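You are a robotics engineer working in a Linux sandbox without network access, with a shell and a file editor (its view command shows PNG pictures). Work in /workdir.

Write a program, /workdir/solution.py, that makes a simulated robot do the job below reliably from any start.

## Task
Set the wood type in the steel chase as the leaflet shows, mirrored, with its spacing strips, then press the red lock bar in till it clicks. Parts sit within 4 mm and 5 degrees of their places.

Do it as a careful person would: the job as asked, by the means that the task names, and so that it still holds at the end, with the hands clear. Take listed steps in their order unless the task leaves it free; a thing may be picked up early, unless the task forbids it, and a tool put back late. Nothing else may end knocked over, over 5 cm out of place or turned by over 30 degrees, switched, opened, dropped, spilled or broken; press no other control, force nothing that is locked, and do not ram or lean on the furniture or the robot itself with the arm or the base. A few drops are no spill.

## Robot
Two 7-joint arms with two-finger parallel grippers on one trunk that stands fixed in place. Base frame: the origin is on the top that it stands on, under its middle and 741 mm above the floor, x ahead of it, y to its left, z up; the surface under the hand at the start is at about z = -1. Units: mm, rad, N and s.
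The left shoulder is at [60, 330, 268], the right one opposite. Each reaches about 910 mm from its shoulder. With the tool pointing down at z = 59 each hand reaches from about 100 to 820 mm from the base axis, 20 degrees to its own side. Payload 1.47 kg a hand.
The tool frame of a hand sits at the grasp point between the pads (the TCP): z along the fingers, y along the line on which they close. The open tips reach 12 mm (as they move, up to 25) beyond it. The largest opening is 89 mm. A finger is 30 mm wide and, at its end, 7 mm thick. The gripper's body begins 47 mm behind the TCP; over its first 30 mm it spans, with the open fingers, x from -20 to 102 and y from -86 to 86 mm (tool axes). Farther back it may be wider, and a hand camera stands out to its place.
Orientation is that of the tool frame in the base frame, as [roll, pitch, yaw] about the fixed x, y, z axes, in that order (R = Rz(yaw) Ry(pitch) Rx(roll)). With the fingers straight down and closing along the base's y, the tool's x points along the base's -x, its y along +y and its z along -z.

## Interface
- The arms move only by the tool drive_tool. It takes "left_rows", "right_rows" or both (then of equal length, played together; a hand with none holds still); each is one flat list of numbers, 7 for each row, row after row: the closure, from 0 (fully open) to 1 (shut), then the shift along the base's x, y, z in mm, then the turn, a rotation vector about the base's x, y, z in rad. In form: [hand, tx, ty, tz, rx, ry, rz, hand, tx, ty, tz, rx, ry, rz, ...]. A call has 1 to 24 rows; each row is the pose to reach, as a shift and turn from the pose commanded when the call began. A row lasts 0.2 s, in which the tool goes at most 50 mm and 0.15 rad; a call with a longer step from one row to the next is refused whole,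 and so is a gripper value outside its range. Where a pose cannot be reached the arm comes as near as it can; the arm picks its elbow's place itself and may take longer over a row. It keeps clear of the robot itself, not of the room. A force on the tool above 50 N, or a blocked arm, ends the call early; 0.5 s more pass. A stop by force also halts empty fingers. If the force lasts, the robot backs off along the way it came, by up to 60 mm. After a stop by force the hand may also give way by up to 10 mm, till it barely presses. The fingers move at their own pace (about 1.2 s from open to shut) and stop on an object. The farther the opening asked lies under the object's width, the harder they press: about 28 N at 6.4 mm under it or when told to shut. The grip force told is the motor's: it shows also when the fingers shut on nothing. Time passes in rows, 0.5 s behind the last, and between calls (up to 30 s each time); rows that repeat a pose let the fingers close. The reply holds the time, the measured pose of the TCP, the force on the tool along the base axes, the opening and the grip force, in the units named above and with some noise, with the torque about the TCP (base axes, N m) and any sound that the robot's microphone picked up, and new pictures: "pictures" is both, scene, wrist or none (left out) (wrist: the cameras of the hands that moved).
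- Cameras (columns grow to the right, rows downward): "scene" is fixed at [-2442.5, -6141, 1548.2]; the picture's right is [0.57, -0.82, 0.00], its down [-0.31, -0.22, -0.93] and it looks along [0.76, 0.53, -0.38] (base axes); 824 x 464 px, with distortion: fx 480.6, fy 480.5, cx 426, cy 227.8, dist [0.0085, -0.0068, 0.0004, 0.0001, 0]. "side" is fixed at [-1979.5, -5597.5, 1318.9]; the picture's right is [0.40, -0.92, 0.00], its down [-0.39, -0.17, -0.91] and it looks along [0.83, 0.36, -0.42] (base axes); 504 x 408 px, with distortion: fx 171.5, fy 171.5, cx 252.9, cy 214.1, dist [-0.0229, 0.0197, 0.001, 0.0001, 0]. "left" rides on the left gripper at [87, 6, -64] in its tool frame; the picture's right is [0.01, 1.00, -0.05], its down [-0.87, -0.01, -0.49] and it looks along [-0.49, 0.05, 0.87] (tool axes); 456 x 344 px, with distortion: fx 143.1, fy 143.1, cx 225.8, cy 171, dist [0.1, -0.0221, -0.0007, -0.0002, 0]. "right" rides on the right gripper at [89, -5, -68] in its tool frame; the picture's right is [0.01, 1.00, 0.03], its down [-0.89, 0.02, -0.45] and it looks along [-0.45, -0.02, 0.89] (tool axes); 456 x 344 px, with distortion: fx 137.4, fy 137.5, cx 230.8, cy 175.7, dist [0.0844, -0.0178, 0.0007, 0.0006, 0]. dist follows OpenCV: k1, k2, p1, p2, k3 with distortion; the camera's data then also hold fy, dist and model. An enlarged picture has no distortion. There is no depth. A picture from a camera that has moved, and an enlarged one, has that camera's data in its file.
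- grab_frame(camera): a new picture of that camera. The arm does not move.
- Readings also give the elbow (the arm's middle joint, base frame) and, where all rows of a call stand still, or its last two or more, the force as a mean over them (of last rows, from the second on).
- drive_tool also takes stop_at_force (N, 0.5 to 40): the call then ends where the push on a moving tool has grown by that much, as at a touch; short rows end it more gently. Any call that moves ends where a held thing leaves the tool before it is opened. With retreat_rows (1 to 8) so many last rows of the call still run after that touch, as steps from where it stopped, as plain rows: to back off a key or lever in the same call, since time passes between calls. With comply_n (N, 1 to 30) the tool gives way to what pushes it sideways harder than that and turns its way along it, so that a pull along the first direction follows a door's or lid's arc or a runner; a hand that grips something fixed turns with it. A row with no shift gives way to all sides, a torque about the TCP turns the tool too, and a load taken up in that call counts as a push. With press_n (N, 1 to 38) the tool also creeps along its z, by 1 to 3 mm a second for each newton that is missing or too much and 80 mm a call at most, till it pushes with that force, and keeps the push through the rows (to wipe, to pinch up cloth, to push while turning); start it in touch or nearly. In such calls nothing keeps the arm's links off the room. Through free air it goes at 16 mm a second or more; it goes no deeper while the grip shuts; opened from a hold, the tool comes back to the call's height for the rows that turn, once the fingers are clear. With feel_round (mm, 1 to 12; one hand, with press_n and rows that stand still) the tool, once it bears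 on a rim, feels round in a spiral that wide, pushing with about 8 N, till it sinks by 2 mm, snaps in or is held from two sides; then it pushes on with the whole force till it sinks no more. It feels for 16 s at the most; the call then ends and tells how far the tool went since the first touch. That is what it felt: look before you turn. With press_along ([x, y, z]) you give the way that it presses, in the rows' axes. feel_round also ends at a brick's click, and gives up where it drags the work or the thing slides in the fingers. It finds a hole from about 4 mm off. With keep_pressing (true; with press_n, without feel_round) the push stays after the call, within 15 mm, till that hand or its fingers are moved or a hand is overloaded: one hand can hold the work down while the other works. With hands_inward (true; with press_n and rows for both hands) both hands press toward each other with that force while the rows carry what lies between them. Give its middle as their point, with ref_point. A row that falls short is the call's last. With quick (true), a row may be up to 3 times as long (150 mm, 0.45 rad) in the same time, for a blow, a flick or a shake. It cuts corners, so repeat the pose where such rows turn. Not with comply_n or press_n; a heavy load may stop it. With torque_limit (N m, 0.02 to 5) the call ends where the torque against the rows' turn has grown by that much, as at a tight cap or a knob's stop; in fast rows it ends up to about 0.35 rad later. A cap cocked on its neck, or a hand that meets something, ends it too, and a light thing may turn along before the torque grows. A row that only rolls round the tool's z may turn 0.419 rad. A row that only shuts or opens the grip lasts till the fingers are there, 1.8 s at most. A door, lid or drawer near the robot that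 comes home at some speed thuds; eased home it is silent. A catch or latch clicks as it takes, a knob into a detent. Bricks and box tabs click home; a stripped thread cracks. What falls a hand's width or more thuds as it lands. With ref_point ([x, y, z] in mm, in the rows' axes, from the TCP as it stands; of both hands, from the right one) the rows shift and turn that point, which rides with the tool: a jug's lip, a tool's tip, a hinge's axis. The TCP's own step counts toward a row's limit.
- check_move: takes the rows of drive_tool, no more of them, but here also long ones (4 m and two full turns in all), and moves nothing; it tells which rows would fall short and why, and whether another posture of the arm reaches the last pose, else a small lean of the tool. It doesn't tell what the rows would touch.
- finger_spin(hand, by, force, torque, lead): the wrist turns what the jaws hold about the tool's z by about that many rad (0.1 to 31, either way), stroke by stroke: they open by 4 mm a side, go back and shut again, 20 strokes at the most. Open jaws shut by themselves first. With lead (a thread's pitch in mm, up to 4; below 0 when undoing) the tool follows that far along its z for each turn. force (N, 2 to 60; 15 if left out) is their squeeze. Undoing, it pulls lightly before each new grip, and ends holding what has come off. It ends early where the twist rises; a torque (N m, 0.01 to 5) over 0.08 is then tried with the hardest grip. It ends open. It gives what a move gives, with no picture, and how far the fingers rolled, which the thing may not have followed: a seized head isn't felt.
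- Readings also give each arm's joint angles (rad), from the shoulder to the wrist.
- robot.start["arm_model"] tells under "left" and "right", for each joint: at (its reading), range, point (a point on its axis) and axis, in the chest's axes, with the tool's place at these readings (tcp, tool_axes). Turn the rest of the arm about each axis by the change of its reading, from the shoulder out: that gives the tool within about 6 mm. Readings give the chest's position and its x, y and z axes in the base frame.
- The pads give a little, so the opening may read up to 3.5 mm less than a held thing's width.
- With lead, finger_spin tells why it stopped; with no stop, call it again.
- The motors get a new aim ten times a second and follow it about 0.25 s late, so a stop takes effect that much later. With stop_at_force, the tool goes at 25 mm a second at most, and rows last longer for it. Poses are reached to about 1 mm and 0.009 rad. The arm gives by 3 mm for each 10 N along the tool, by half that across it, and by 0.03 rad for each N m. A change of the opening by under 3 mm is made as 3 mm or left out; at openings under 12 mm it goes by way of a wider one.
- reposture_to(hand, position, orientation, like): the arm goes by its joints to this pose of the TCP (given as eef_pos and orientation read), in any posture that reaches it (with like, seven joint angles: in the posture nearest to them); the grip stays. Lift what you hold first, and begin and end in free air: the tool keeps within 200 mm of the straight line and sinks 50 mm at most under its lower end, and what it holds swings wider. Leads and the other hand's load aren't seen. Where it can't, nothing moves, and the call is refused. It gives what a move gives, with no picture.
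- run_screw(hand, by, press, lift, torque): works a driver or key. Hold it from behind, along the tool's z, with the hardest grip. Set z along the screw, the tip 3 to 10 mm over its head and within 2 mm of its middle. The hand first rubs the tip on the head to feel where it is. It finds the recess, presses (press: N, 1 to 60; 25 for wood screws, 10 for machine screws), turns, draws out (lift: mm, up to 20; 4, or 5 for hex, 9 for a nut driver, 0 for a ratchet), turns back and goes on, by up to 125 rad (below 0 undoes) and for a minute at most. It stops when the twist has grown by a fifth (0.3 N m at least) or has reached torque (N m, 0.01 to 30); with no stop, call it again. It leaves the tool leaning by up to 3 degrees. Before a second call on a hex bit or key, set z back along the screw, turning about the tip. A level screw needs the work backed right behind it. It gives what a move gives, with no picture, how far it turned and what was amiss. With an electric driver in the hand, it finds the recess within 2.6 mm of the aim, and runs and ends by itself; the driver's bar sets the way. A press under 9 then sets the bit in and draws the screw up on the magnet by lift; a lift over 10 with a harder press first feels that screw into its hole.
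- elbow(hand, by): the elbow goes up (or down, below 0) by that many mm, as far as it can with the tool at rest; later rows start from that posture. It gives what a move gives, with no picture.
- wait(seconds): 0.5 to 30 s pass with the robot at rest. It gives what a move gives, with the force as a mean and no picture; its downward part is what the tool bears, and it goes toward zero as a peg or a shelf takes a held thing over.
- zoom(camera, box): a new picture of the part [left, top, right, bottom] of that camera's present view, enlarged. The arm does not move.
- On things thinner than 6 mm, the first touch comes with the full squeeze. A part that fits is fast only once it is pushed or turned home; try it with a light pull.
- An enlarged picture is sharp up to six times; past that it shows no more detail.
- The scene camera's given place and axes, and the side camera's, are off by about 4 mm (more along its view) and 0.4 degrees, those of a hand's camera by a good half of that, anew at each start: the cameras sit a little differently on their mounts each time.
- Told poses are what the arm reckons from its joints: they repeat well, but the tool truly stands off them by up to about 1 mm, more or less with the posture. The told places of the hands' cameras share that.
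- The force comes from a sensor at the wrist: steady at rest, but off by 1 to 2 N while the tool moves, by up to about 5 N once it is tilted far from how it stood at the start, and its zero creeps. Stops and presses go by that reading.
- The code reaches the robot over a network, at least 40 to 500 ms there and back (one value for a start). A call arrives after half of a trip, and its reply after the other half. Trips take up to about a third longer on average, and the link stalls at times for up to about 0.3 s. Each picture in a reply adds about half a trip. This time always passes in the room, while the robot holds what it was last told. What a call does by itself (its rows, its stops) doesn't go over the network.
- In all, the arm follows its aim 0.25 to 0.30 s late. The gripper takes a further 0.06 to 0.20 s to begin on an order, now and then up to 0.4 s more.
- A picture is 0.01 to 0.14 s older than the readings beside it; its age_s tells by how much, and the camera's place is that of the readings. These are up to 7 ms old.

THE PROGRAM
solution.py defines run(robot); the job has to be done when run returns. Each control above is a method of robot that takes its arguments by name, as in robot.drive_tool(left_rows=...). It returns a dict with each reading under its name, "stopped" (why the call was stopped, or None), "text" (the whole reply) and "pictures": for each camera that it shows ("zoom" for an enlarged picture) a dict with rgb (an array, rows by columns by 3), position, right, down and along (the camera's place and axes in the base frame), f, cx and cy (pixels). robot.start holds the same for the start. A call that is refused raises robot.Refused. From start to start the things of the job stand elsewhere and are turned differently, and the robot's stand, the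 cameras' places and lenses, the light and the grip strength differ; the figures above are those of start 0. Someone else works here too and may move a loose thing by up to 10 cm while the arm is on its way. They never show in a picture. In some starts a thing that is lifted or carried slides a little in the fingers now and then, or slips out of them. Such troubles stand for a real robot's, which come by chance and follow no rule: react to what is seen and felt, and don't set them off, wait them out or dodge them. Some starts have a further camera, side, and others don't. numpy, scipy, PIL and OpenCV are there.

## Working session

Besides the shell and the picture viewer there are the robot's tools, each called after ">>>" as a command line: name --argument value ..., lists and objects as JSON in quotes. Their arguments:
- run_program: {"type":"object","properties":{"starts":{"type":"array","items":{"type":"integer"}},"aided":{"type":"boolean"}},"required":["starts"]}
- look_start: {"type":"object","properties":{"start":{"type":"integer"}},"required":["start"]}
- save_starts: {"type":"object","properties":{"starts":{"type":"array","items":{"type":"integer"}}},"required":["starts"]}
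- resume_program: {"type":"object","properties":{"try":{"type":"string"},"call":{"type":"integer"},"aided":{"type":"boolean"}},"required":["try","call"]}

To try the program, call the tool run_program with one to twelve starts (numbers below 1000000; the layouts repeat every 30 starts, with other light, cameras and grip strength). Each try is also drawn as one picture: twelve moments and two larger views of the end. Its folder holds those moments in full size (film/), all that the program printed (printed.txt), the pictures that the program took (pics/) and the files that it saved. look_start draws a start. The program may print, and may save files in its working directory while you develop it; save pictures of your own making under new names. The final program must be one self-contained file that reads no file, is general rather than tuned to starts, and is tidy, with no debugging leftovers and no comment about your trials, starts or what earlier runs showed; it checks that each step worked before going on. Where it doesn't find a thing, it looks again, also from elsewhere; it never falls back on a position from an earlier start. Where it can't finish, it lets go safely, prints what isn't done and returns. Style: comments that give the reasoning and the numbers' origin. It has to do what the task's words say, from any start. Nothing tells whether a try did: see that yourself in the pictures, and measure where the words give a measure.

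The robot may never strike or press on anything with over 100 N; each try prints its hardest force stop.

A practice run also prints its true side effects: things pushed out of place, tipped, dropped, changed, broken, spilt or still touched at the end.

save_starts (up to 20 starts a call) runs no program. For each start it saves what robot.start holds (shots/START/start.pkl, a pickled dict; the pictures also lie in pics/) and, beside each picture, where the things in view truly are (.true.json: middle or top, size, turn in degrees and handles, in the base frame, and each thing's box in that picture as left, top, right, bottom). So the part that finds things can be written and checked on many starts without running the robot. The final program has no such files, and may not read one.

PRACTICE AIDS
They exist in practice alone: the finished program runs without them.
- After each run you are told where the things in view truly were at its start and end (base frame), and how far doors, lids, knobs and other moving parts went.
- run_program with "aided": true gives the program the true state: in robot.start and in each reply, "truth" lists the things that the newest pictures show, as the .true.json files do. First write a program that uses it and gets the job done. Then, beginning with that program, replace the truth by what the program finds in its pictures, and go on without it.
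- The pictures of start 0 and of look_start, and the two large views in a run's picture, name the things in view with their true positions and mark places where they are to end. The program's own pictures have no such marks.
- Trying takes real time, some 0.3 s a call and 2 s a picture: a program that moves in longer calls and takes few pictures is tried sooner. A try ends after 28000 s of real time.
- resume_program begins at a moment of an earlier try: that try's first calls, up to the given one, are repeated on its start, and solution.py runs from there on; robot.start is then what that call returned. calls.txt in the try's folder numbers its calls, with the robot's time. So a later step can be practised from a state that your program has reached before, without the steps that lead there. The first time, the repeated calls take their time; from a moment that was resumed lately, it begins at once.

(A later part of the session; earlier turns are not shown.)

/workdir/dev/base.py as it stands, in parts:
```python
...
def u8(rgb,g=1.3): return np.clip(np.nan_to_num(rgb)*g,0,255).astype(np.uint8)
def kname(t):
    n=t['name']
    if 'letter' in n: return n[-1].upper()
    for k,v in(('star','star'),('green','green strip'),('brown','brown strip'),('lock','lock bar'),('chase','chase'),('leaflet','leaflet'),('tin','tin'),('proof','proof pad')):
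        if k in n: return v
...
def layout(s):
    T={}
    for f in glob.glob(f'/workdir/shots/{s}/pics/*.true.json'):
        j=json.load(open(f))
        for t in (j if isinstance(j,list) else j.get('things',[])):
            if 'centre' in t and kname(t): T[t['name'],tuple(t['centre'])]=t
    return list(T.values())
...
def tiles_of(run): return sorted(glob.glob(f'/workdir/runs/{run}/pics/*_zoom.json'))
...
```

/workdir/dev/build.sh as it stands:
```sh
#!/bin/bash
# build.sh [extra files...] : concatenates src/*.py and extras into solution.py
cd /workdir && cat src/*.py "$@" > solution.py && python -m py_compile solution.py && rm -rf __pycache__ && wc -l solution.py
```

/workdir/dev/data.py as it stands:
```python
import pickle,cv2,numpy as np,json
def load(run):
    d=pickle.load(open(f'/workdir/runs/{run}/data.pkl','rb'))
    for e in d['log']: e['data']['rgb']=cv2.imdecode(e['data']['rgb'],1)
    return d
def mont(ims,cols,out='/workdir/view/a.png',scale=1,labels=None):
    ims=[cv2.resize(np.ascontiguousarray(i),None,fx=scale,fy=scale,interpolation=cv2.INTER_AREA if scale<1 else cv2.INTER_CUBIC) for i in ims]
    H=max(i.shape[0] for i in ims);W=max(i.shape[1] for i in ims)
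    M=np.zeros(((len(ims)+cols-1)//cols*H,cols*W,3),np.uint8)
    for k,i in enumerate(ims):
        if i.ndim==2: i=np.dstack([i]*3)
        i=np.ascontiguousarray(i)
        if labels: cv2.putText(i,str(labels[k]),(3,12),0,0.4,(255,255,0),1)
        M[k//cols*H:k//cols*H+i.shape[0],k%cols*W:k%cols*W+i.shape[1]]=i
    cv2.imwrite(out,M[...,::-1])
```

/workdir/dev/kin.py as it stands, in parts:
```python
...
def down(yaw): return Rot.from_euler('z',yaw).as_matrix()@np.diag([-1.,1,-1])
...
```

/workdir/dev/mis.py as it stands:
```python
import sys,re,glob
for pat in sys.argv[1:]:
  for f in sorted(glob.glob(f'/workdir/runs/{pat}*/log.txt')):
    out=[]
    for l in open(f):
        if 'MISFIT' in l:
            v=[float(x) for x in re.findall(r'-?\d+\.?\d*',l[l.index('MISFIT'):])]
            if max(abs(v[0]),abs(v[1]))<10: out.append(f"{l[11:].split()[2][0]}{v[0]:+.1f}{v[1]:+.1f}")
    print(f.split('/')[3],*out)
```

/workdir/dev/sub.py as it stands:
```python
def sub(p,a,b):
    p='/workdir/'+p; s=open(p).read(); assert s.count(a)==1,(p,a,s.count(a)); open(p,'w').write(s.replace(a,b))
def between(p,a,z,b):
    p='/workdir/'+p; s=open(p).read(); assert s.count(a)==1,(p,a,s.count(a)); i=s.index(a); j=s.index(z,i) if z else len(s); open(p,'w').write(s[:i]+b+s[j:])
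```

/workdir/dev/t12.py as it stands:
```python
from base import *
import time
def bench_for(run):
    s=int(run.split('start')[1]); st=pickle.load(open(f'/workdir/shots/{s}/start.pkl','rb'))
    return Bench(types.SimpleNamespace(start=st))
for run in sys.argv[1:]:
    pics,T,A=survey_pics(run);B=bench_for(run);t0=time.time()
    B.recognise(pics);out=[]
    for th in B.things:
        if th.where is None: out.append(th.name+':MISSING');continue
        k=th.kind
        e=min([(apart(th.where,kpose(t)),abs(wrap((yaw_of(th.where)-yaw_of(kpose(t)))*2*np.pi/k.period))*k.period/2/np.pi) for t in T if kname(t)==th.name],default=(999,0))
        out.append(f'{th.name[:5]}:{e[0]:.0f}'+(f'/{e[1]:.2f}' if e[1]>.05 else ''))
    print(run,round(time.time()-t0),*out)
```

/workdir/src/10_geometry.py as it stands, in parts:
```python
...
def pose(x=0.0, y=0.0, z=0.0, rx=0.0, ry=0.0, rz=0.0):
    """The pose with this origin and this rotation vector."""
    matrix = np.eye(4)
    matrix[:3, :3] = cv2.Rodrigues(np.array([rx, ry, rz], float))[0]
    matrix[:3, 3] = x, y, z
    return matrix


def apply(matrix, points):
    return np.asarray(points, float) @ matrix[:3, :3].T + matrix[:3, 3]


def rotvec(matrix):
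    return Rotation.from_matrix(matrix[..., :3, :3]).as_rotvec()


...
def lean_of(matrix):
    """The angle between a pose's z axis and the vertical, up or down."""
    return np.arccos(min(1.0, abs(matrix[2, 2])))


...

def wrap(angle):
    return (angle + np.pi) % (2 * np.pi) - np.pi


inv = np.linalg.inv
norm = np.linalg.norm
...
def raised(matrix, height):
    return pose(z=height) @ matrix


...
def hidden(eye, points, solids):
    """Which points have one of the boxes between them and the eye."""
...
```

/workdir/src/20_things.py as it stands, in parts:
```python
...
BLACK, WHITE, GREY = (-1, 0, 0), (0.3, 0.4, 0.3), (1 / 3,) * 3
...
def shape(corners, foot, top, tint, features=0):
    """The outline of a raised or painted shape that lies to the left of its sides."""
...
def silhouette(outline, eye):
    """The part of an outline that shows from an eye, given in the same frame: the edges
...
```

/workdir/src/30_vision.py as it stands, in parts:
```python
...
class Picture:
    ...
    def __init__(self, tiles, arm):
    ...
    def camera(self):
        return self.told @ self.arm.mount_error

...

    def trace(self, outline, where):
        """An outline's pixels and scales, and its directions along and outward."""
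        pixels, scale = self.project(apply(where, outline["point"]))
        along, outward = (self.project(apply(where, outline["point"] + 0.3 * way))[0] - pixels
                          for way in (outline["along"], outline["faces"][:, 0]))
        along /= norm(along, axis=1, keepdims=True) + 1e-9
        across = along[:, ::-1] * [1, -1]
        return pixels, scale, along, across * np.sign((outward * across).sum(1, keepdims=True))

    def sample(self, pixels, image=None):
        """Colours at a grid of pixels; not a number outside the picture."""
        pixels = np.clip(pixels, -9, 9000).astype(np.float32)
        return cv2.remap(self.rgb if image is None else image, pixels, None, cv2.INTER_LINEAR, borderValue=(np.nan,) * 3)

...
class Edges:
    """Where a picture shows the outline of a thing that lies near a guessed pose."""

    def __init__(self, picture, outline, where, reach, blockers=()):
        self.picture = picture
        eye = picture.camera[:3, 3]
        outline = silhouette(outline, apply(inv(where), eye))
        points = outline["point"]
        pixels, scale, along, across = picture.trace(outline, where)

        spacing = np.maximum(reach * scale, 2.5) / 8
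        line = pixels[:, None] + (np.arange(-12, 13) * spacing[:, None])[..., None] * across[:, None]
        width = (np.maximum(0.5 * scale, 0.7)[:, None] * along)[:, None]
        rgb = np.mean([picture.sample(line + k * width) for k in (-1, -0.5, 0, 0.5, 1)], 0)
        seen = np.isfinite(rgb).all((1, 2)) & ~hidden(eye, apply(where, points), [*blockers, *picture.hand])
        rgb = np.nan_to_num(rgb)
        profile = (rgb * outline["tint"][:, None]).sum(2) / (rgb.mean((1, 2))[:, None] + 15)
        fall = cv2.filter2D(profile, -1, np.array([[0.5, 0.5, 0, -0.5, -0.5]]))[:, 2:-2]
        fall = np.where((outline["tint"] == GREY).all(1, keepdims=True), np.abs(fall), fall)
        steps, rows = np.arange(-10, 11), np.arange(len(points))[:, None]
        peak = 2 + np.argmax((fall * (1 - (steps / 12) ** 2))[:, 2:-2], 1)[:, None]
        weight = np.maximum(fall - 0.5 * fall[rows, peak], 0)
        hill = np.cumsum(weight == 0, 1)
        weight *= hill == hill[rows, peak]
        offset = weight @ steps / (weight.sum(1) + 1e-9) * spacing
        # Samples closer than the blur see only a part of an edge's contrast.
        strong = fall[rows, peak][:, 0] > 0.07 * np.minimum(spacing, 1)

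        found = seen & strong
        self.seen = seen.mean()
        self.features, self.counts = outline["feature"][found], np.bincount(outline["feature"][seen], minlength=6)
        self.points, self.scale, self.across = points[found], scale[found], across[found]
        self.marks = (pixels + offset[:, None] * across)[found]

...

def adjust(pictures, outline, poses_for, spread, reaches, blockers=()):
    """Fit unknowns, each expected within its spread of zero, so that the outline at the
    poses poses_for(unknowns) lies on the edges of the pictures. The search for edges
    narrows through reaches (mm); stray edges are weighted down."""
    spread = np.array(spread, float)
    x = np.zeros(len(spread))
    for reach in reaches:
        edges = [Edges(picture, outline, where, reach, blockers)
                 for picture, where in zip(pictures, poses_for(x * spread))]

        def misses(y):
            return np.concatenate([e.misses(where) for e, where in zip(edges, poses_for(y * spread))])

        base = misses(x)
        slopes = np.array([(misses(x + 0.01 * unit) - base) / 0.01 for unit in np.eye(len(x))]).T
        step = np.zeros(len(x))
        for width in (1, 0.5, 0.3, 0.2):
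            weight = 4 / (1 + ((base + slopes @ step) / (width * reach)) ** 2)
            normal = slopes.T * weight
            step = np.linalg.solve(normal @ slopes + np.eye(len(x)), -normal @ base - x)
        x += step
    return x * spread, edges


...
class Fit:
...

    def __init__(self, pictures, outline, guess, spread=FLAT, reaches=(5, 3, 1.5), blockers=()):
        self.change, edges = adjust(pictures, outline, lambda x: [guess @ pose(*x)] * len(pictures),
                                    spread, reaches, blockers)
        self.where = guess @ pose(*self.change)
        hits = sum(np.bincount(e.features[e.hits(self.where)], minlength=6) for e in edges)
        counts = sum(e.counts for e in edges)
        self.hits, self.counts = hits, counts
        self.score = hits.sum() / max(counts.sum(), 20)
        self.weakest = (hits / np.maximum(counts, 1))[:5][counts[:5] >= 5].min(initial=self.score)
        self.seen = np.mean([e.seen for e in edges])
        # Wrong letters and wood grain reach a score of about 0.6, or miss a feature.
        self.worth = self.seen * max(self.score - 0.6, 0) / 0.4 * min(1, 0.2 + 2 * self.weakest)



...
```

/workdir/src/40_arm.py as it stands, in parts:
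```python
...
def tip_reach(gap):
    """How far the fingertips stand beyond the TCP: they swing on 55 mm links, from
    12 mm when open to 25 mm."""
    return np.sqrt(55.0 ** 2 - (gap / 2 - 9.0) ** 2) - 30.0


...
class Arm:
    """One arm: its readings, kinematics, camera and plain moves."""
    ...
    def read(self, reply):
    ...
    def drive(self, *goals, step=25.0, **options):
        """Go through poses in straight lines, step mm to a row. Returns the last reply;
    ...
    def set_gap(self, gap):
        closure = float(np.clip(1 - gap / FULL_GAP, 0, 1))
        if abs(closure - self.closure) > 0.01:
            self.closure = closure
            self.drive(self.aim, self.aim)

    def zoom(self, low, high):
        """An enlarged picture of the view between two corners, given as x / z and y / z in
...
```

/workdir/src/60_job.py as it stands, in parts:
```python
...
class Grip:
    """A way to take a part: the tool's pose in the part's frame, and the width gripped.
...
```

```bash
cd /workdir && ls runs/015_start3 runs/015_start3/film | head -40; dev/lg 015_start3 | tail -60 | cut -c1-190; tail -5 runs/015_start3/calls.txt | cut -c1-200
```

```text
runs/015_start3:
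calls.txt
film
film.png
log.txt
pics
printed.txt
solution.py

runs/015_start3/film:
00_0s.png
01_36s.png
02_63s.png
03_133s.png
04_189s.png
05_235s.png
06_327s.png
07_407s.png
08_563s.png
09_774s.png
10_860s.png
11_960s.png
[466 846] TROUBLE set_aside the lock bar isn't seen in the fingers
[466 846] set_aside right lock bar
[469 852] held lock bar tips [34.03 -0.45 10.1 ] axis [-435.18 0.97] yaw -7 score 0.67 weak 0.31 seen 0.89 err [1.42 1.69 -0.13] -179.9deg tilt 0
[470 855] . drive r 11 [431.8 -144.1 23.9] F [-0.2 -0.7 -1.8] gap 23.9 
[471 857] . drive r 2 [431.9 -144.1 24. ] F [-0.3 -1. -0.2] gap 35.2 
[472 860] . drive r 4 [432.1 -143.7 64.9] F [-0.5 -1.3 -0.6] gap 35.2 
[472 860] pick lock bar
[472 860] grip right tilt 0.0 width 10 [0. -4. 39.77]
[473 861] . drive r 2 [432.3 -143.6 65. ] F [-0.5 -1.2 -0.7] gap 23.2 
[475 863] sight r lock bar [398.95 -176.94 -9.37] [2. -2. 790.] score 0.80 weak 0.42 seen 0.90 err [-0.07 0.03 0.13] -179.7deg tilt 0 
[476 867] . drive r 9 [402. -179.7 36.8] F [-0.3 -0.8 0.5] gap 23.2 stopped in row 9: the force
[477 868] . drive r 2 [401. -180.1 72.7] F [-0.4 -1.1 -0.9] gap 23.2 
[477 868] TROUBLE pick the fingers met something on the way down to the lock bar
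[477 868] pick lock bar
[477 868] grip right tilt 0.0 width 10 [-0. -4. 39.77]
[479 873] sight r lock bar [399.37 -176.81 -9.47] [-2. -1. -2354.] score 0.90 weak 0.79 seen 1.00 err [0.39 0.2 0.03] 0.1deg tilt 0 
[480 879] . drive r 24 [399.2 -177.3 68.8] F [-0.2 -0.7 -0.9] gap 23.2 
[481 885] . drive r 24 [397.4 -173.8 64.5] F [-0.3 -0.5 -0.6] gap 23.2 
[482 888] . drive r 10 [396.5 -174.6 29.9] F [-0.4 -0.8 -0.4] gap 23.2 
[483 890] . drive r 2 [396.3 -174.6 30.1] F [-0.6 -0.8 0.3] gap 12.0 
[484 891] . drive r 4 [396.6 -174.3 72.2] F [0. -0.7 -1.6] gap 12.0 
[485 891] held lock bar tips [-0.04 -4.08 15.3 ] axis [20.32 1.52] yaw 3 score 0.72 weak 0.44 seen 0.63 err [0.41 -0.1 -1.54] 0.1deg tilt 0
[485 891] set_in right lock bar
[487 895] search chase 
[490 897] recognised; missing ['chase']
[493 902] recognised; missing []
[493 902] TROUBLE sight the chase was 0 mm from where it was expected
[493 902] TROUBLE set_in the chase was 0 mm from where it was expected
[493 902] set_in right lock bar
[495 906] search chase 
[498 909] recognised; missing ['chase']
[501 914] recognised; missing []
[501 914] TROUBLE sight the chase was 0 mm from where it was expected
[501 914] TROUBLE set_in the chase was 0 mm from where it was expected
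[501 914] set_in right lock bar
[503 917] search chase 
[506 920] recognised; missing ['chase']
[509 925] recognised; missing []
[509 925] TROUBLE sight the chase was 0 mm from where it was expected
[509 925] TROUBLE set_in the chase was 0 mm from where it was expected
[509 925] set_in right lock bar
[511 929] search chase 
[514 931] recognised; missing ['chase']
[517 936] recognised; missing []
[517 936] TROUBLE sight the chase was 0 mm from where it was expected
[517 936] TROUBLE set_in the chase was 0 mm from where it was expected
[517 936] set_in right lock bar
[519 940] search chase 
[522 943] recognised; missing ['chase']
[525 948] recognised; missing []
[525 948] TROUBLE sight the chase was 0 mm from where it was expected
[525 948] TROUBLE set_in the chase was 0 mm from where it was expected
[525 948] set_in right lock bar
[527 952] search chase 
[530 954] recognised; missing ['chase']
[533 959] recognised; missing []
[533 959] TROUBLE sight the chase was 0 mm from where it was expected
[533 959] TROUBLE set_in the chase was 0 mm from where it was expected
[533 959] Traceback (most recent call last):
[533 959] real 913 cpu 63
501 954.5 s zoom
502 955.1 s zoom
503 958.9 s reposture_to
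504 959.4 s zoom
505 959.9 s zoom
```

```bash
cd /workdir && dev/lg 015_start7 | tail -40 | cut -c1-190; python dev/mis.py 015
```

```text
[533 708] REFUSED reposture_to [206.31 -313.81 80.41] it found no way there; nothing moved
[536 711] REFUSED reposture_to [206.31 -313.81 80.41] it found no way there; nothing moved
[536 711] TROUBLE pick the left arm has no clear way
[536 711] pick lock bar
[536 711] grip left tilt 0.0 width 10 [-0. -4. 39.77]
[540 718] REFUSED reposture_to [206.31 -313.81 80.41] it found no way there; nothing moved
[541 718] REFUSED reposture_to [206.31 -313.81 98.75] it found no way there; nothing moved
[544 722] REFUSED reposture_to [206.31 -313.81 80.41] it found no way there; nothing moved
[547 724] REFUSED reposture_to [206.31 -313.81 80.41] it found no way there; nothing moved
[547 724] TROUBLE pick the left arm has no clear way
[547 724] pick lock bar
[547 724] grip left tilt 0.0 width 24.0 [35. 0. 27.96]
[551 732] REFUSED reposture_to [180.75 -289.56 68.6 ] it found no way there; nothing moved
[552 732] REFUSED reposture_to [180.75 -289.56 89.3 ] it found no way there; nothing moved
[555 734] REFUSED reposture_to [180.75 -289.56 68.6 ] it found no way there; nothing moved
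[558 737] REFUSED reposture_to [180.75 -289.56 68.6 ] it found no way there; nothing moved
[558 737] TROUBLE pick the left arm has no clear way
[558 737] pick lock bar
[558 737] grip left tilt 0.0 width 24.0 [-35. -0. 27.96]
[562 744] REFUSED reposture_to [225.73 -343.2 68.6 ] it found no way there; nothing moved
[563 744] REFUSED reposture_to [225.73 -343.2 83.69] it found no way there; nothing moved
[564 744] REFUSED reposture_to [196.65 -225.07 133.69] it found no way there; nothing moved
[567 748] REFUSED reposture_to [225.73 -343.2 68.6 ] it found no way there; nothing moved
[567 748] TROUBLE pick the left arm has no clear way
[567 748] pick lock bar
[567 748] grip left tilt 0.0 width 24.0 [35. -0. 27.96]
[568 748] REFUSED reposture_to [180.75 -289.56 68.6 ] it found no way there; nothing moved
[569 748] REFUSED reposture_to [180.75 -289.56 76.15] it found no way there; nothing moved
[570 748] REFUSED reposture_to [196.65 -225.07 126.15] it found no way there; nothing moved
[574 752] REFUSED reposture_to [180.75 -289.56 68.6 ] it found no way there; nothing moved
[574 752] TROUBLE pick the left arm has no clear way
[574 752] pick lock bar
[574 752] grip left tilt 0.0 width 24.0 [-35. 0. 27.96]
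[578 760] REFUSED reposture_to [225.73 -343.2 68.6 ] it found no way there; nothing moved
[579 760] REFUSED reposture_to [225.73 -343.2 68.6 ] it found no way there; nothing moved
[580 760] REFUSED reposture_to [196.65 -225.07 120.49] it found no way there; nothing moved
[583 763] REFUSED reposture_to [225.73 -343.2 68.6 ] it found no way there; nothing moved
[583 763] TROUBLE pick the left arm has no clear way
[583 763] Traceback (most recent call last):
[583 763] real 731 cpu 64
015_start12 g-0.5+0.9 b-0.2-0.6 Y+0.1-0.3 R+0.6-0.4 R+0.2-0.3 U+0.8-0.3 C-0.7-0.0 b+3.0-1.8 b-1.2-0.8 s+0.5-0.1 K+0.6-0.1
015_start2 b-1.2-0.1 Y+0.6-0.2 R+0.5-0.8 R+0.4-0.6 U-0.5-0.4
015_start3 g-0.4+1.5 b-0.2-0.3 Y-0.5-0.3 R+0.9-0.8 R-0.2+0.1 U+0.9-0.4 C+0.2-0.6 b-0.7+0.6 s+0.1-0.3 K+1.0-0.2 E+1.2+0.1 E+1.1-0.2 W-0.6+0.3
015_start7 b+0.6-0.2 Y-0.0-0.8 R+0.3-0.4 R+0.8-0.3 U+0.6-0.2 C+0.1-0.1 b+0.6-1.3 s+0.7-0.1 K+0.6-0.2 E-0.2-0.2 E-0.3-0.4 W-0.2+0.2
```

View /workdir/runs/015_start3/film.png

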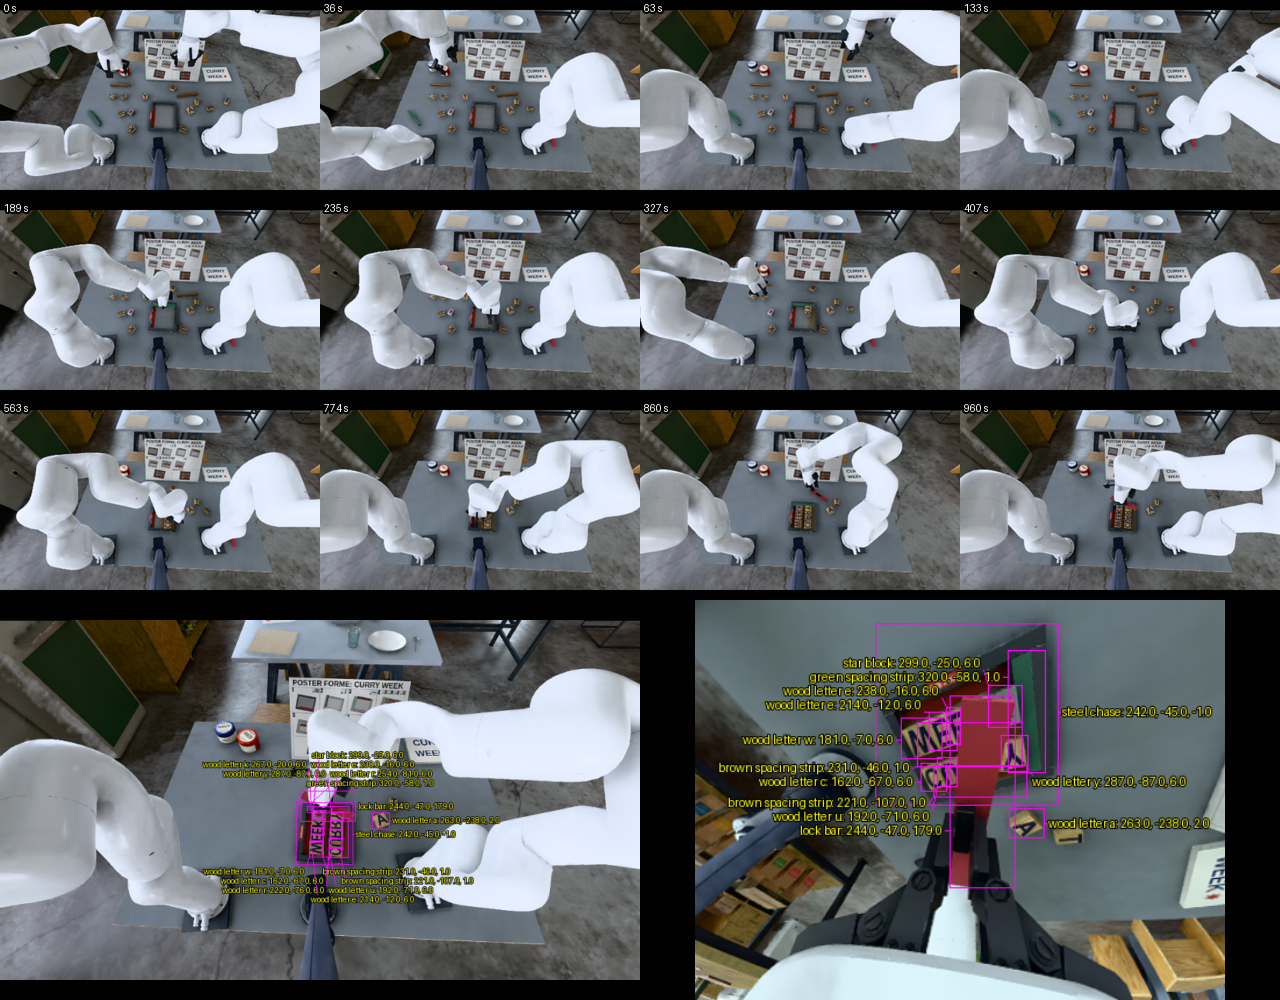

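```bash
cd /workdir && awk '$2>885 && $2<900' runs/015_start3/calls.txt; grep -n 'chase' runs/015_start3/log.txt | grep 'sight r' | tail -3 | cut -c1-200; grep CAL runs/015_start3/log.txt; grep -E '^\[(484|485|486|487) ' runs/015_start3/log.txt | cut -c1-200; cat dev/e1.py; ls view
```

```text
454 887.6 s drive_tool
455 889.5 s drive_tool
456 891.2 s drive_tool
457 891.5 s zoom
458 894.6 s reposture_to
459 895.0 s zoom
460 897.4 s reposture_to
461 897.9 s zoom
462 898.4 s zoom
620:[428   773]  sight r chase [241.25 -45.07  -9.24] [   2.    3. 2982.] score 1.00 weak 1.00 seen 0.63 err [-0.74 -0.06 -0.24] -0.1deg tilt 0 
637:[438   792]  sight r chase [241.53 -44.46  -9.55] [   2.    4. 2984.] score 0.99 weak 0.80 seen 0.81 err [-0.46  0.56 -0.55] -0.0deg tilt 0 
645:[443   802]  sight r chase [241.19 -44.35  -9.56] [   3.    3. 2981.] score 0.98 weak 0.92 seen 0.88 err [-0.79  0.66 -0.56] -0.2deg tilt 0 
[ 68   127] CAL right table -9.26 [-0.46 -1.75  1.47] [-3.  4.  1.]
[ 88   168] CAL left table -9.06 [-1.77  1.58  3.08] [ 2. -1. -1.]
[484   891]    . drive r 4 [ 396.6 -174.3   72.2] F [ 0.  -0.7 -1.6] gap 12.0 
[484   891]        off aim [-0.25  0.26  0.1 ] [ 3. -0.  2.]
[485   891]  held lock bar tips [-0.04 -4.08 15.3 ] axis [20.32  1.52] yaw 3 score 0.72 weak 0.44 seen 0.63 err [ 0.41 -0.1  -1.54] 0.1deg tilt 0
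[485   891] set_in right lock bar
[486   895]    . repos r 0 [242.9  25.4  72.2] F [-1.5 -0.9 -1.9] gap 12.0 
[487   895]  search chase 
np.set_printoptions(suppress=True,precision=2,linewidth=200)
import pickle
def go(arm,tool):
    a,b=arm.polar(arm.aim),arm.polar(tool)
    n=int(max(abs(a[0]-b[0])/1.1,abs(a[1]-b[1])/200))+1
    for i in range(n):
        if not arm.reposture(arm.from_polar(*(a+(b-a)*(i+1)/n))): print('refused',arm.name,a,b); return False
    return True
def check(a,tools):
    rows=[[a.closure,*(t[:3,3]-a.aim[:3,3]),*rotvec(t@inv(a.aim))] for t in tools]
    r=a.robot.check_move(**{a.name+'_rows':np.ravel(rows).tolist()}); r.pop('truth',None); return r
def run(robot):
    l=Arm(robot,'left');a=Arm(robot,'right');LOG=[]
    for b in (l,a):
        t=b.aim.copy(); t[2,3]=345; b.drive(t,step=45)
    go(l,l.from_polar(1.9,400,345,np.pi/2))
    a.set_gap(58)
    for az in (0,-.6):
        for yaw in (0,1.57,-1.57):
            u=np.array([np.cos(az),np.sin(az)])
            if not go(a,pose(*u*260,90,rz=az+yaw)@DOWN): continue
            for z in (30,70,150):
                D=200-np.arange(24)*6
                tools=[pose(*u*d,z,rz=az+yaw)@DOWN for d in D]
                r=check(a,tools);LOG.append((az,yaw,z,tools,r));print(az,yaw,z,r['text'][:230])
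    go(a,pose(230,-20,120,rz=0)@DOWN)
    P=[a.zoom((-.6,-.2),(.6,1.0))]
    go(a,pose(0,-130,250,rz=-1.2)@pose(ry=.5)@DOWN);P.append(a.zoom((-.7,-.7),(.7,.5)))
    go(a,pose(200,0,250,rz=1.57)@DOWN);P.append(a.zoom((-1.2,-.9),(1.2,.5)))
    pickle.dump((LOG,P),open('log.pkl','wb'))
a.png
b.png
```

```bash
cd /workdir && cat > dev/e3.py <<'EOF'


import pickle, types
np.set_printoptions(suppress=True,precision=2,linewidth=200)
def run(robot):
    print(list(robot.start.keys()))
    st=pickle.load(open('/workdir/shots/3/start.pkl','rb'))
    a=Arm(types.SimpleNamespace(start=st),'right'); a.robot=robot; a.read(robot.start); a.aim=a.tool; a.closure=1-2/89
    a.mount_error=pose(-0.46,-1.75,1.47,-.003,.004,.001)
    chase=pose(241.6,-44.7,-9.26,rz=2.983); seat=pose(10,-61,4)
    g=min((Grip((0,-4,15),10,t) for t in (0,np.pi)),key=lambda g:norm(rotvec(inv(a.tool)@chase@g.tool)))
    def at(x,y,z): return chase@pose(x,y,z)@seat@g.tool
    def rep(tag,r):
        b=inv(chase@seat)@a.tool@inv(g.tool)
        print(tag,b[:3,3],'F',a.force@chase[:3,:3],'gap',a.gap,(r['stopped'] or '')[:60],{k:v for k,v in r.items() if 'sound' in k or 'hear' in k})
    def look(tag):
        r=robot.zoom(camera='right',box=[115,60,345,234])
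        for t in r['truth']:
            if 'lock' in t['name'] or 'chase' in t['name']: print(tag,t)
    rep('a',a.drive(at(0,-4,27),at(0,-4,14),step=3)); look('a')
    rep('b',a.drive(at(0,0.8,14),step=1,stop_at_force=8))
    rep('c',a.drive(at(0,-0.9,14),step=1))
    rep('d',a.drive(at(0,-0.9,2),step=0.7,stop_at_force=6)); look('d')
    rep('w',a.read(robot.wait(seconds=1)))
    a.set_gap(21)
    rep('e',a.drive(raised(a.aim,42),step=12)); look('e')
    a.set_gap(0)
    tool=chase@seat@pose(0,-4,21+tip_reach(0))@pose(0,0,0,*rotvec(g.tool))
    a.drive(raised(tool,15),step=5)
    rep('f',a.drive(raised(tool,-2),step=0.75,stop_at_force=3)); print('tips above home',a.tool[2,3]-tool[2,3])
    for i in range(2):
        r=a.drive(*[a.aim]*15,press_n=38); rep('g',r); print(r['text']); print('tips above home',a.tool[2,3]-tool[2,3])
    rep('h',a.drive(raised(tool,42),step=12)); look('h')
EOF
dev/build.sh dev/e3.py
```

```text
1310 solution.py
```

>>> resume_program --try "015_start3" --call 458 --aided true

```text
start 3: the program crashed; ended at 913 s after 16 calls; force stops 0; side effects: none; picture: runs/017_start3/film.png
truly, at the start (base frame, mm): steel chase middle [241.0, -45.0, -1.0], turned 171.0 degrees; green spacing strip middle [269.0, 427.0, -3.0], turned 130.0 degrees; brown spacing strip middle [538.0, 267.0, -3.0], turned -99.0 degrees; brown spacing strip middle [393.0, -245.0, -3.0], turned -86.0 degrees; wood letter c middle [430.0, 314.0, 2.0], turned -31.0 degrees; wood letter u middle [134.0, -164.0, 2.0], turned 157.0 degrees; wood letter r middle [278.0, 237.0, 2.0], turned 20.0 degrees; wood letter r middle [419.0, 229.0, 2.0], turned 37.0 degrees; wood letter y middle [404.0, 71.0, 2.0], turned -91.0 degrees; wood letter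 w middle [463.0, -142.0, 2.0], turned -36.0 degrees; wood letter e middle [312.0, -516.0, 2.0], turned 50.0 degrees; wood letter e middle [266.0, -380.0, 2.0], turned 15.0 degrees; wood letter k middle [165.0, 165.0, 2.0], turned -140.0 degrees; star block middle [286.0, 172.0, 2.0], turned -120.0 degrees; leaflet middle [638.0, -159.0, 123.0], turned -99.0 degrees; wood letter t middle [324.0, -296.0, 2.0], turned -101.0 degrees
truly, at the end (base frame, mm): steel chase middle [242.0, -45.0, -1.0], turned 171.0 degrees; green spacing strip middle [320.0, -58.0, 1.0], turned 171.0 degrees; brown spacing strip middle [231.0, -46.0, 1.0], turned 171.0 degrees; brown spacing strip middle [221.0, -107.0, 1.0], turned 171.0 degrees; wood letter c middle [162.0, -67.0, 6.0], turned 171.0 degrees; wood letter u middle [192.0, -71.0, 6.0], turned 171.0 degrees; wood letter r middle [254.0, -81.0, 6.0], turned 171.0 degrees; wood letter r middle [222.0, -76.0, 6.0], turned 171.0 degrees; wood letter y middle [288.0, -86.0, 6.0], turned 171.0 degrees; wood letter w middle [180.0, -7.0, 6.0], turned 171.0 degrees; wood letter e middle [214.0, -12.0, 6.0], turned 171.0 degrees; wood letter e middle [238.0, -15.0, 6.0], turned 171.0 degrees; wood letter k middle [267.0, -20.0, 6.0], turned 171.0 degrees; star block middle [299.0, -26.0, 6.0], turned -9.0 degrees; lock bar middle [241.0, 18.0, 5.0], turned 171.0 degrees; wood letter a middle [263.0, -238.0, 2.0], turned -73.0 degrees
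 F [ 5.68 18.33 39.9 ] gap 0.0  {'heard': 'snap'}
t: 907.0
left_eef_pos: [-63.0, 689.7, 344.6]
left_orientation: [3.138, 0.002, -2.813]
left_ft_force: [0.0, 0.3, 0.2]
left_mean force: [0.08, 0.39, 0.15]
left_torque: [-0.04, -0.01, 0.0]
left_finger_gap: 50.8
left_finger_force: 0.0
left_joint angles: [-1.848, -0.335, -0.044, 2.044, -0.012, 1.429, 1.583]
left_elbow: [71.0, 284.1, 562.0]
right_eef_pos: [242.1, 21.8, 40.1]
right_orientation: [3.135, 0.0, -0.161]
right_ft_force: [-8.5, -17.2, 39.9]
right_mean force: [-7.62, -15.27, 34.78]
right_torque: [-0.29, 0.21, 0.02]
right_finger_gap: 0.0
right_finger_force: 22.2
right_joint angles: [0.974, 0.133, 0.115, 2.515, -0.037, 0.503, 1.281]
right_elbow: [106.0, -251.9, 552.0]
right joints allow a turn about the tool's z of: [1.92, -5.061]
chest position: [0.1, -0.2, 267.9]
chest axes: [[1.0, 0.0, 0.0003], [0.0, 1.0, 0.0], [-0.0003, 0.0, 1.0]]
head pan, tilt: [-0.091, 1.058]
heard: snap
tips above home 0.10136013499786145
g [ 0.02 -0.6   5.6 ] F [ 5.57 15.17 36.3 ] gap 0.0  {}
t: 910.9
left_eef_pos: [-62.9, 689.7, 344.6]
left_orientation: [3.138, 0.002, -2.813]
left_ft_force: [0.0, 0.5, 0.1]
left_mean force: [0.04, 0.41, 0.11]
left_torque: [-0.06, -0.02, 0.0]
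left_finger_gap: 50.8
left_finger_force: 0.1
left_joint angles: [-1.848, -0.335, -0.044, 2.044, -0.012, 1.429, 1.583]
left_elbow: [71.0, 284.1, 562.0]
right_eef_pos: [242.1, 21.8, 40.1]
right_orientation: [3.138, 0.0, -0.161]
right_ft_force: [-7.9, -14.1, 36.3]
right_mean force: [-8.3, -15.14, 37.73]
right_torque: [-0.26, 0.19, 0.01]
right_finger_gap: 0.0
right_finger_force: 22.0
right_joint angles: [0.974, 0.131, 0.115, 2.517, -0.035, 0.497, 1.279]
right_elbow: [106.0, -251.9, 552.0]
right joints allow a turn about the tool's z of: [1.92, -5.061]
chest position: [0.1, -0.2, 267.9]
chest axes: [[1.0, 0.0, 0.0003], [0.0, 1.0, 0.0], [-0.0003, 0.0, 1.0]]
head pan, tilt: [-0.091, 1.058]
tips above home 0.10136013499786145
Traceback (most recent call last):
  File "solution.py", line 1310, in run
    rep('h',a.drive(raised(tool,42),step=12)); look('h')
            ~~~~~~~^^^^^^^^^^^^^^^^^^^^^^^^^
  File "solution.py", line 681, in drive
    raise Trouble(f"the {self.name} arm fell short of a pose")
<run_path>.Trouble: the right arm fell short of a pose
```

```bash
cd /workdir && head -30 runs/017_start3/printed.txt | cut -c1-420; cat runs/017_start3/calls.txt | tail -18; ls runs/017_start3/pics; python - <<'EOF'
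import sys; sys.path.insert(0,'dev')
from base import *
ims=[cv2.imread(f[:-5]+'.png')[...,::-1] for f in tiles_of('017_start3')]
mont([u8(i,1.4) for i in ims],3)
EOF
```

```text
['stopped', 'text', 't', 'left_eef_pos', 'left_orientation', 'left_ft_force', 'left_torque', 'left_finger_gap', 'left_finger_force', 'left_joint angles', 'left_elbow', 'right_eef_pos', 'right_orientation', 'right_ft_force', 'right_torque', 'right_finger_gap', 'right_finger_force', 'right_joint angles', 'right_elbow', 'chest position', 'chest axes', 'head pan, tilt', 'truth', 'pictures', 'arm_model']
a [ 0.05 -4.1  14.29] F [-0.76  1.6   0.5 ] gap 12.0  {}
a {'name': 'steel chase', 'centre': [242.0, -45.0, -1.0], 'size': [212.0, 182.0, 16.0], 'yaw': 171.0, 'tilt': 0, 'foot_top_z': [-9.0, 7.0]}
a {'name': 'star block', 'centre': [299.0, -25.0, 6.0], 'size': [32.0, 42.0, 23.0], 'yaw': -9.0, 'tilt': 0, 'foot_top_z': [-5.0, 18.0]}
a {'name': 'lock bar', 'centre': [241.0, 21.0, 17.0], 'size': [158.0, 24.0, 21.0], 'yaw': 171.0, 'tilt': 0, 'foot_top_z': [7.0, 28.0]}
b [-0.13  0.11 14.08] F [ 0.7 -0.6 -1.8] gap 12.0  {}
c [-0.04 -0.25 13.29] F [ 0.25  0.95 -2.  ] gap 12.0  {}
d [-0.33 -0.85  3.5 ] F [0.01 1.82 2.1 ] gap 12.0  {}
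d {'name': 'steel chase', 'centre': [242.0, -45.0, -1.0], 'size': [212.0, 182.0, 16.0], 'yaw': 171.0, 'tilt': 0, 'foot_top_z': [-9.0, 7.0]}
d {'name': 'star block', 'centre': [299.0, -26.0, 6.0], 'size': [32.0, 42.0, 23.0], 'yaw': -9.0, 'tilt': 0, 'foot_top_z': [-5.0, 18.0]}
d {'name': 'lock bar', 'centre': [241.0, 18.0, 6.0], 'size': [158.0, 24.0, 21.0], 'yaw': 171.0, 'tilt': 0, 'foot_top_z': [-4.0, 17.0]}
w [-0.33 -0.85  3.5 ] F [0.16 1.54 2.1 ] gap 12.0  {}
e [ 0.33 -1.23 44.59] F [ 0.34  1.07 -1.1 ] gap 21.6  {}
e {'name': 'steel chase', 'centre': [242.0, -45.0, -1.0], 'size': [212.0, 182.0, 16.0], 'yaw': 171.0, 'tilt': 0, 'foot_top_z': [-9.0, 7.0]}
e {'name': 'star block', 'centre': [299.0, -26.0, 6.0], 'size': [32.0, 42.0, 23.0], 'yaw': -9.0, 'tilt': 0, 'foot_top_z': [-5.0, 18.0]}
e {'name': 'lock bar', 'centre': [241.0, 18.0, 7.0], 'size': [158.0, 24.0, 21.0], 'yaw': 171.0, 'tilt': 0, 'foot_top_z': [-4.0, 17.0]}
f [ 0.26 -0.04  6.9 ] F [-0.03  0.81 -0.2 ] gap 0.0 stopped in row 21 (right hand): the force on the tool change {}
tips above home 1.4013601349978586
g [ 0.02 -0.48  5.61] F [ 5.68 18.33 39.9 ] gap 0.0  {'heard': 'snap'}
t: 907.0
left_eef_pos: [-63.0, 689.7, 344.6]
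left_orientation: [3.138, 0.002, -2.813]
left_ft_force: [0.0, 0.3, 0.2]
left_mean force: [0.08, 0.39, 0.15]
left_torque: [-0.04, -0.01, 0.0]
left_finger_gap: 50.8
left_finger_force: 0.0
left_joint angles: [-1.848, -0.335, -0.044, 2.044, -0.012, 1.429, 1.583]
left_elbow: [71.0, 284.1, 562.0]
right_eef_pos: [242.1, 21.8, 40.1]
457 873.7 s zoom
458 876.8 s reposture_to
459 879.5 s drive_tool
460 879.9 s zoom
461 882.0 s drive_tool
462 883.4 s drive_tool
463 887.9 s drive_tool
464 888.2 s zoom
465 890.3 s wait
466 892.0 s drive_tool
467 893.7 s drive_tool
468 894.0 s zoom
469 896.0 s drive_tool
470 898.0 s drive_tool
471 903.1 s drive_tool
472 907.0 s drive_tool
473 910.9 s drive_tool
474 912.7 s drive_tool
511_zoom.json
511_zoom.png
515_zoom.json
515_zoom.png
519_zoom.json
519_zoom.png
```

View /workdir/view/a.png

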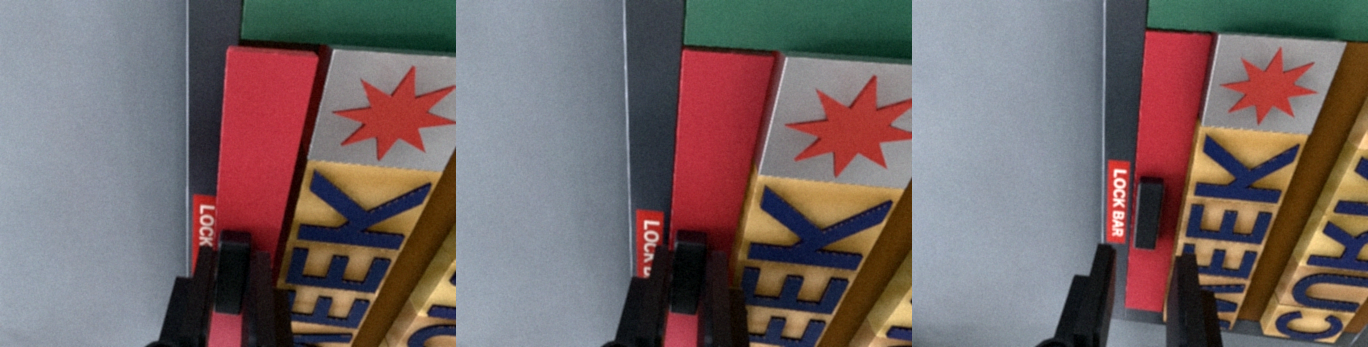

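```bash
cd /workdir
python - <<'EOF'
import sys; sys.path.insert(0,'dev')
from sub import *
G='src/10_geometry.py'
sub(G,'''    """The angle between a pose's z axis and the vertical, up or down."""
    return np.arccos(min(1.0, abs(matrix[2, 2])))''','''    """The angle between a pose's z axis and straight up."""
    return np.arccos(np.clip(matrix[2, 2], -1, 1))''')
sub(G,'''def wrap(angle):''','''def angle_between(a, b):
    return norm(rotvec(inv(a) @ b))


def wrap(angle):''')

V='src/30_vision.py'
sub(V,'''    def trace(self, outline, where):''','''    def visible(self, outline, where, blockers):
        eye = self.camera[:3, 3]
        outline = silhouette(outline, apply(inv(where), eye))
        return outline[~hidden(eye, apply(where, outline["point"]), [*blockers, *self.hand])]

    def trace(self, outline, where):''')
between(V,'''    def __init__(self, picture, outline, where, reach, blockers=()):''','''        steps, rows =''','''    def __init__(self, picture, outline, where, reach, glare):
        self.picture = picture
        pixels, scale, along, across = picture.trace(outline, where)
        spacing = np.maximum(reach * scale, 2.5) / 8
        line = pixels[:, None] + (np.arange(-12, 13) * spacing[:, None])[..., None] * across[:, None]
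        width = (np.maximum(0.5 * scale, 0.7)[:, None] * along)[:, None]
        rgb = np.mean([picture.sample(line + k * width) for k in (-1, -0.5, 0, 0.5, 1)], 0)
        seen = np.isfinite(rgb).all((1, 2))
        rgb = np.nan_to_num(rgb / (rgb.mean((1, 2), keepdims=True) + 15))
        change = (rgb[:, :-4] + rgb[:, 1:-3] - rgb[:, 3:-1] - rgb[:, 4:]) / 2
        # Where a top may glare white, a change of brightness counts a little as well.
        grey = np.where((outline["tint"] == GREY).all(1, keepdims=True), 1, 0.3 * glare)
        fall = np.maximum((change * outline["tint"][:, None]).sum(2), grey * np.abs(change.mean(2)))
''')
sub(V,'np.arange(len(points))[:, None]','np.arange(len(outline))[:, None]')
sub(V,'''        self.seen = seen.mean()
''','')
sub(V,'= points[found], scale','= outline["point"][found], scale')
sub(V,'def adjust(pictures, outline, poses_for, spread, reaches, blockers=()):','def adjust(pictures, outline, poses_for, spread, reaches, blockers=(), glare=False):')
sub(V,'''    for reach in reaches:
        edges = [Edges(picture, outline, where, reach, blockers)
                 for picture, where in zip(pictures, poses_for(x * spread))]
''','''    outlines = [picture.visible(outline, where, blockers) for picture, where in zip(pictures, poses_for(x))]
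    for reach in reaches:
        edges = [Edges(*view, reach, glare) for view in zip(pictures, outlines, poses_for(x * spread))]
''')
sub(V,'''reaches=(5, 3, 1.5), blockers=()):''','''reaches=(5, 3, 1.5), blockers=(), glare=False):''')
sub(V,'''                                    spread, reaches, blockers)''','''                                    spread, reaches, blockers, glare)''')
sub(V,'''        self.seen = np.mean([e.seen for e in edges])''','''        self.seen = max(e.counts.sum() for e in edges) / (len(outline) / 2)''')
sub(V,'''        pixels = np.clip(pixels, -9, 9000).astype(np.float32)
        return cv2.remap(self.rgb if image is None else image, pixels, None, cv2.INTER_LINEAR, borderValue=(np.nan,) * 3)''','''        image = self.rgb if image is None else image
        if not pixels.size:
            return np.zeros(pixels.shape[:2] + image.shape[2:])
        pixels = np.clip(pixels, -9, 9000).astype(np.float32)
        return cv2.remap(image, pixels, None, cv2.INTER_LINEAR, borderValue=(np.nan,) * 3)''')
EOF
cd dev && for r in 1 7 12 15 20 22; do python t12.py 009_start$r & done; wait; nproc
```

```text
009_start7 103 chase:2 green:2 brown:5 Y:1 R:3 R:0 U:0 C:1 brown:2 star:2 K:1 E:1 E:1 W:1 lock :2 leafl:1 tin:170 tin:3 proof:2 A:0 T:0
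009_start20 114 chase:2 green:1 brown:2 Y:4 R:3 R:3 U:3 C:4 brown:3 star:1 K:2 E:3 E:3 W:2 lock :4 leafl:2 tin:4 tin:3 proof:2 A:3 T:1
009_start12 119 chase:5 green:6 brown:4 Y:3 R:2 R:5 U:6 C:1 brown:4 star:6 K:2 E:2 E:2 W:1 lock :2 leafl:6 tin:3 tin:4 proof:3 A:2 T:5
009_start1 123 chase:1 green:4 brown:3 Y:2 R:3 R:6 U:1 C:8 brown:2 star:5 K:3 E:4 E:9 W:2 lock :8 leafl:3 tin:1 tin:122 proof:4 A:6 T:5
009_start22 125 chase:3 green:6 brown:5 Y:4 R:4 R:4 U:3 C:2 brown:3 star:3 K:3 E:5 E:4 W:6 lock :4 leafl:4 tin:4 tin:3 proof:999 A:4 T:7
009_start15 130 chase:4 green:1 brown:5 Y:3 R:4 R:7 U:5 C:5 brown:1 star:3 K:5 E:4 E:4 W:4 lock :1 leafl:9 tin:4 tin:4 proof:999 A:4 T:999
2
```

```bash
cd /workdir/dev && python - <<'EOF'
from base import *
for s in (1,7,15,22):
    T=load(f'009_start{s}')['truth']
    print(s,[(kname(t),t['centre'][:2]) for t in T if kname(t) in('tin','proof pad','T')])
    print('  ',[(kname(t),t['centre'][:2]) for t in layout(s) if kname(t) in('tin','proof pad','T')])
EOF
cd ..; grep -h -B3 'left the tool' runs/01[3-5]*/log.txt | grep -v 'off aim' | sed 's/  */ /g' | cut -c1-150 | head -50
```

```text
1 [('proof pad', [450.0, -667.0]), ('tin', [616.0, 198.0]), ('T', [234.0, -350.0])]
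   []
7 [('T', [335.0, -210.0]), ('proof pad', [597.0, -320.0]), ('tin', [725.0, 432.0])]
   [('T', [335.0, -210.0])]
15 [('tin', [250.0, 441.0]), ('tin', [326.0, 365.0])]
   []
22 [('tin', [453.0, 384.0]), ('tin', [446.0, 264.0]), ('T', [285.0, -467.0])]
   []
[188 341] held R tips [ 2.63 0.24 15.84] axis [11. -3.19] yaw -4 score 0.98 weak 0.98 seen 0.83 err [-0.78 -0.41 0.41] 0.1deg tilt 0
[188 341] set_in left R
[189 344] . repos l 0 [307.3 91.5 72.8] F [-0.2 0.4 -0.1] gap 42.1 {'head pan, tilt': [-0.091, 1.058]}
[190 346] . repos l 0 [306.4 73.4 74.1] F [0.1 0.8 0.1] gap 33.6 {'stopped': 'stopped (left hand): the held thing left the tool; the commanded pose is
[190 346] TROUBLE set_in the left arm was stopped: stopped (left hand): the held thing left the tool; the commanded pose is now the measured one
--
[192 286] held R tips [ 0.53 -0.02 6.68] axis [15.89 -0.52] yaw -1000 score 0.93 weak 0.22 seen 0.86 err [ 0.39 0. -0.83] -0.0deg tilt 0
[192 286] set_aside right R
[193 288] . repos r 0 [127.1 123.4 71.7] F [ 0. -0.3 0.5] gap 24.0 stopped: the held thing left the tool stopped: the held thing left the tool
--
[255 383] held C tips [-0.12 -0.29 8.67] axis [ -7.24 139.45] yaw -990 score 0.92 weak 0.44 seen 0.77 err [ 0.03 0.34 -0.07] -0.3deg tilt 0
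[255 383] set_aside left C
[256 385] . repos l 0 [271.9 404.3 73.9] F [ 0.3 -0.2 -0.2] gap 19.8 stopped: the held thing left the tool stopped: the held thing left the tool
--
[193 285] held R tips [ 0.07 -0.83 6.25] axis [14.26 -1.63] yaw -1000 score 0.93 weak 0.30 seen 0.80 err [-0.56 -0.79 -0.1 ] -0.1deg tilt 0
[193 285] set_aside right R
[194 287] . repos r 0 [128.3 122. 70.6] F [-0.1 -0.7 0.2] gap 24.0 stopped: the held thing left the tool
--
[358 500] TROUBLE sight the chase was 0 mm from where it was expected
[358 500] TROUBLE set_in the chase was 0 mm from where it was expected
[358 500] set_in left star
[359 502] . repos l 0 [292.1 221.8 81.6] F [ 0. -0.6 -0.2] gap 31.4 stopped: the held thing left the tool
```

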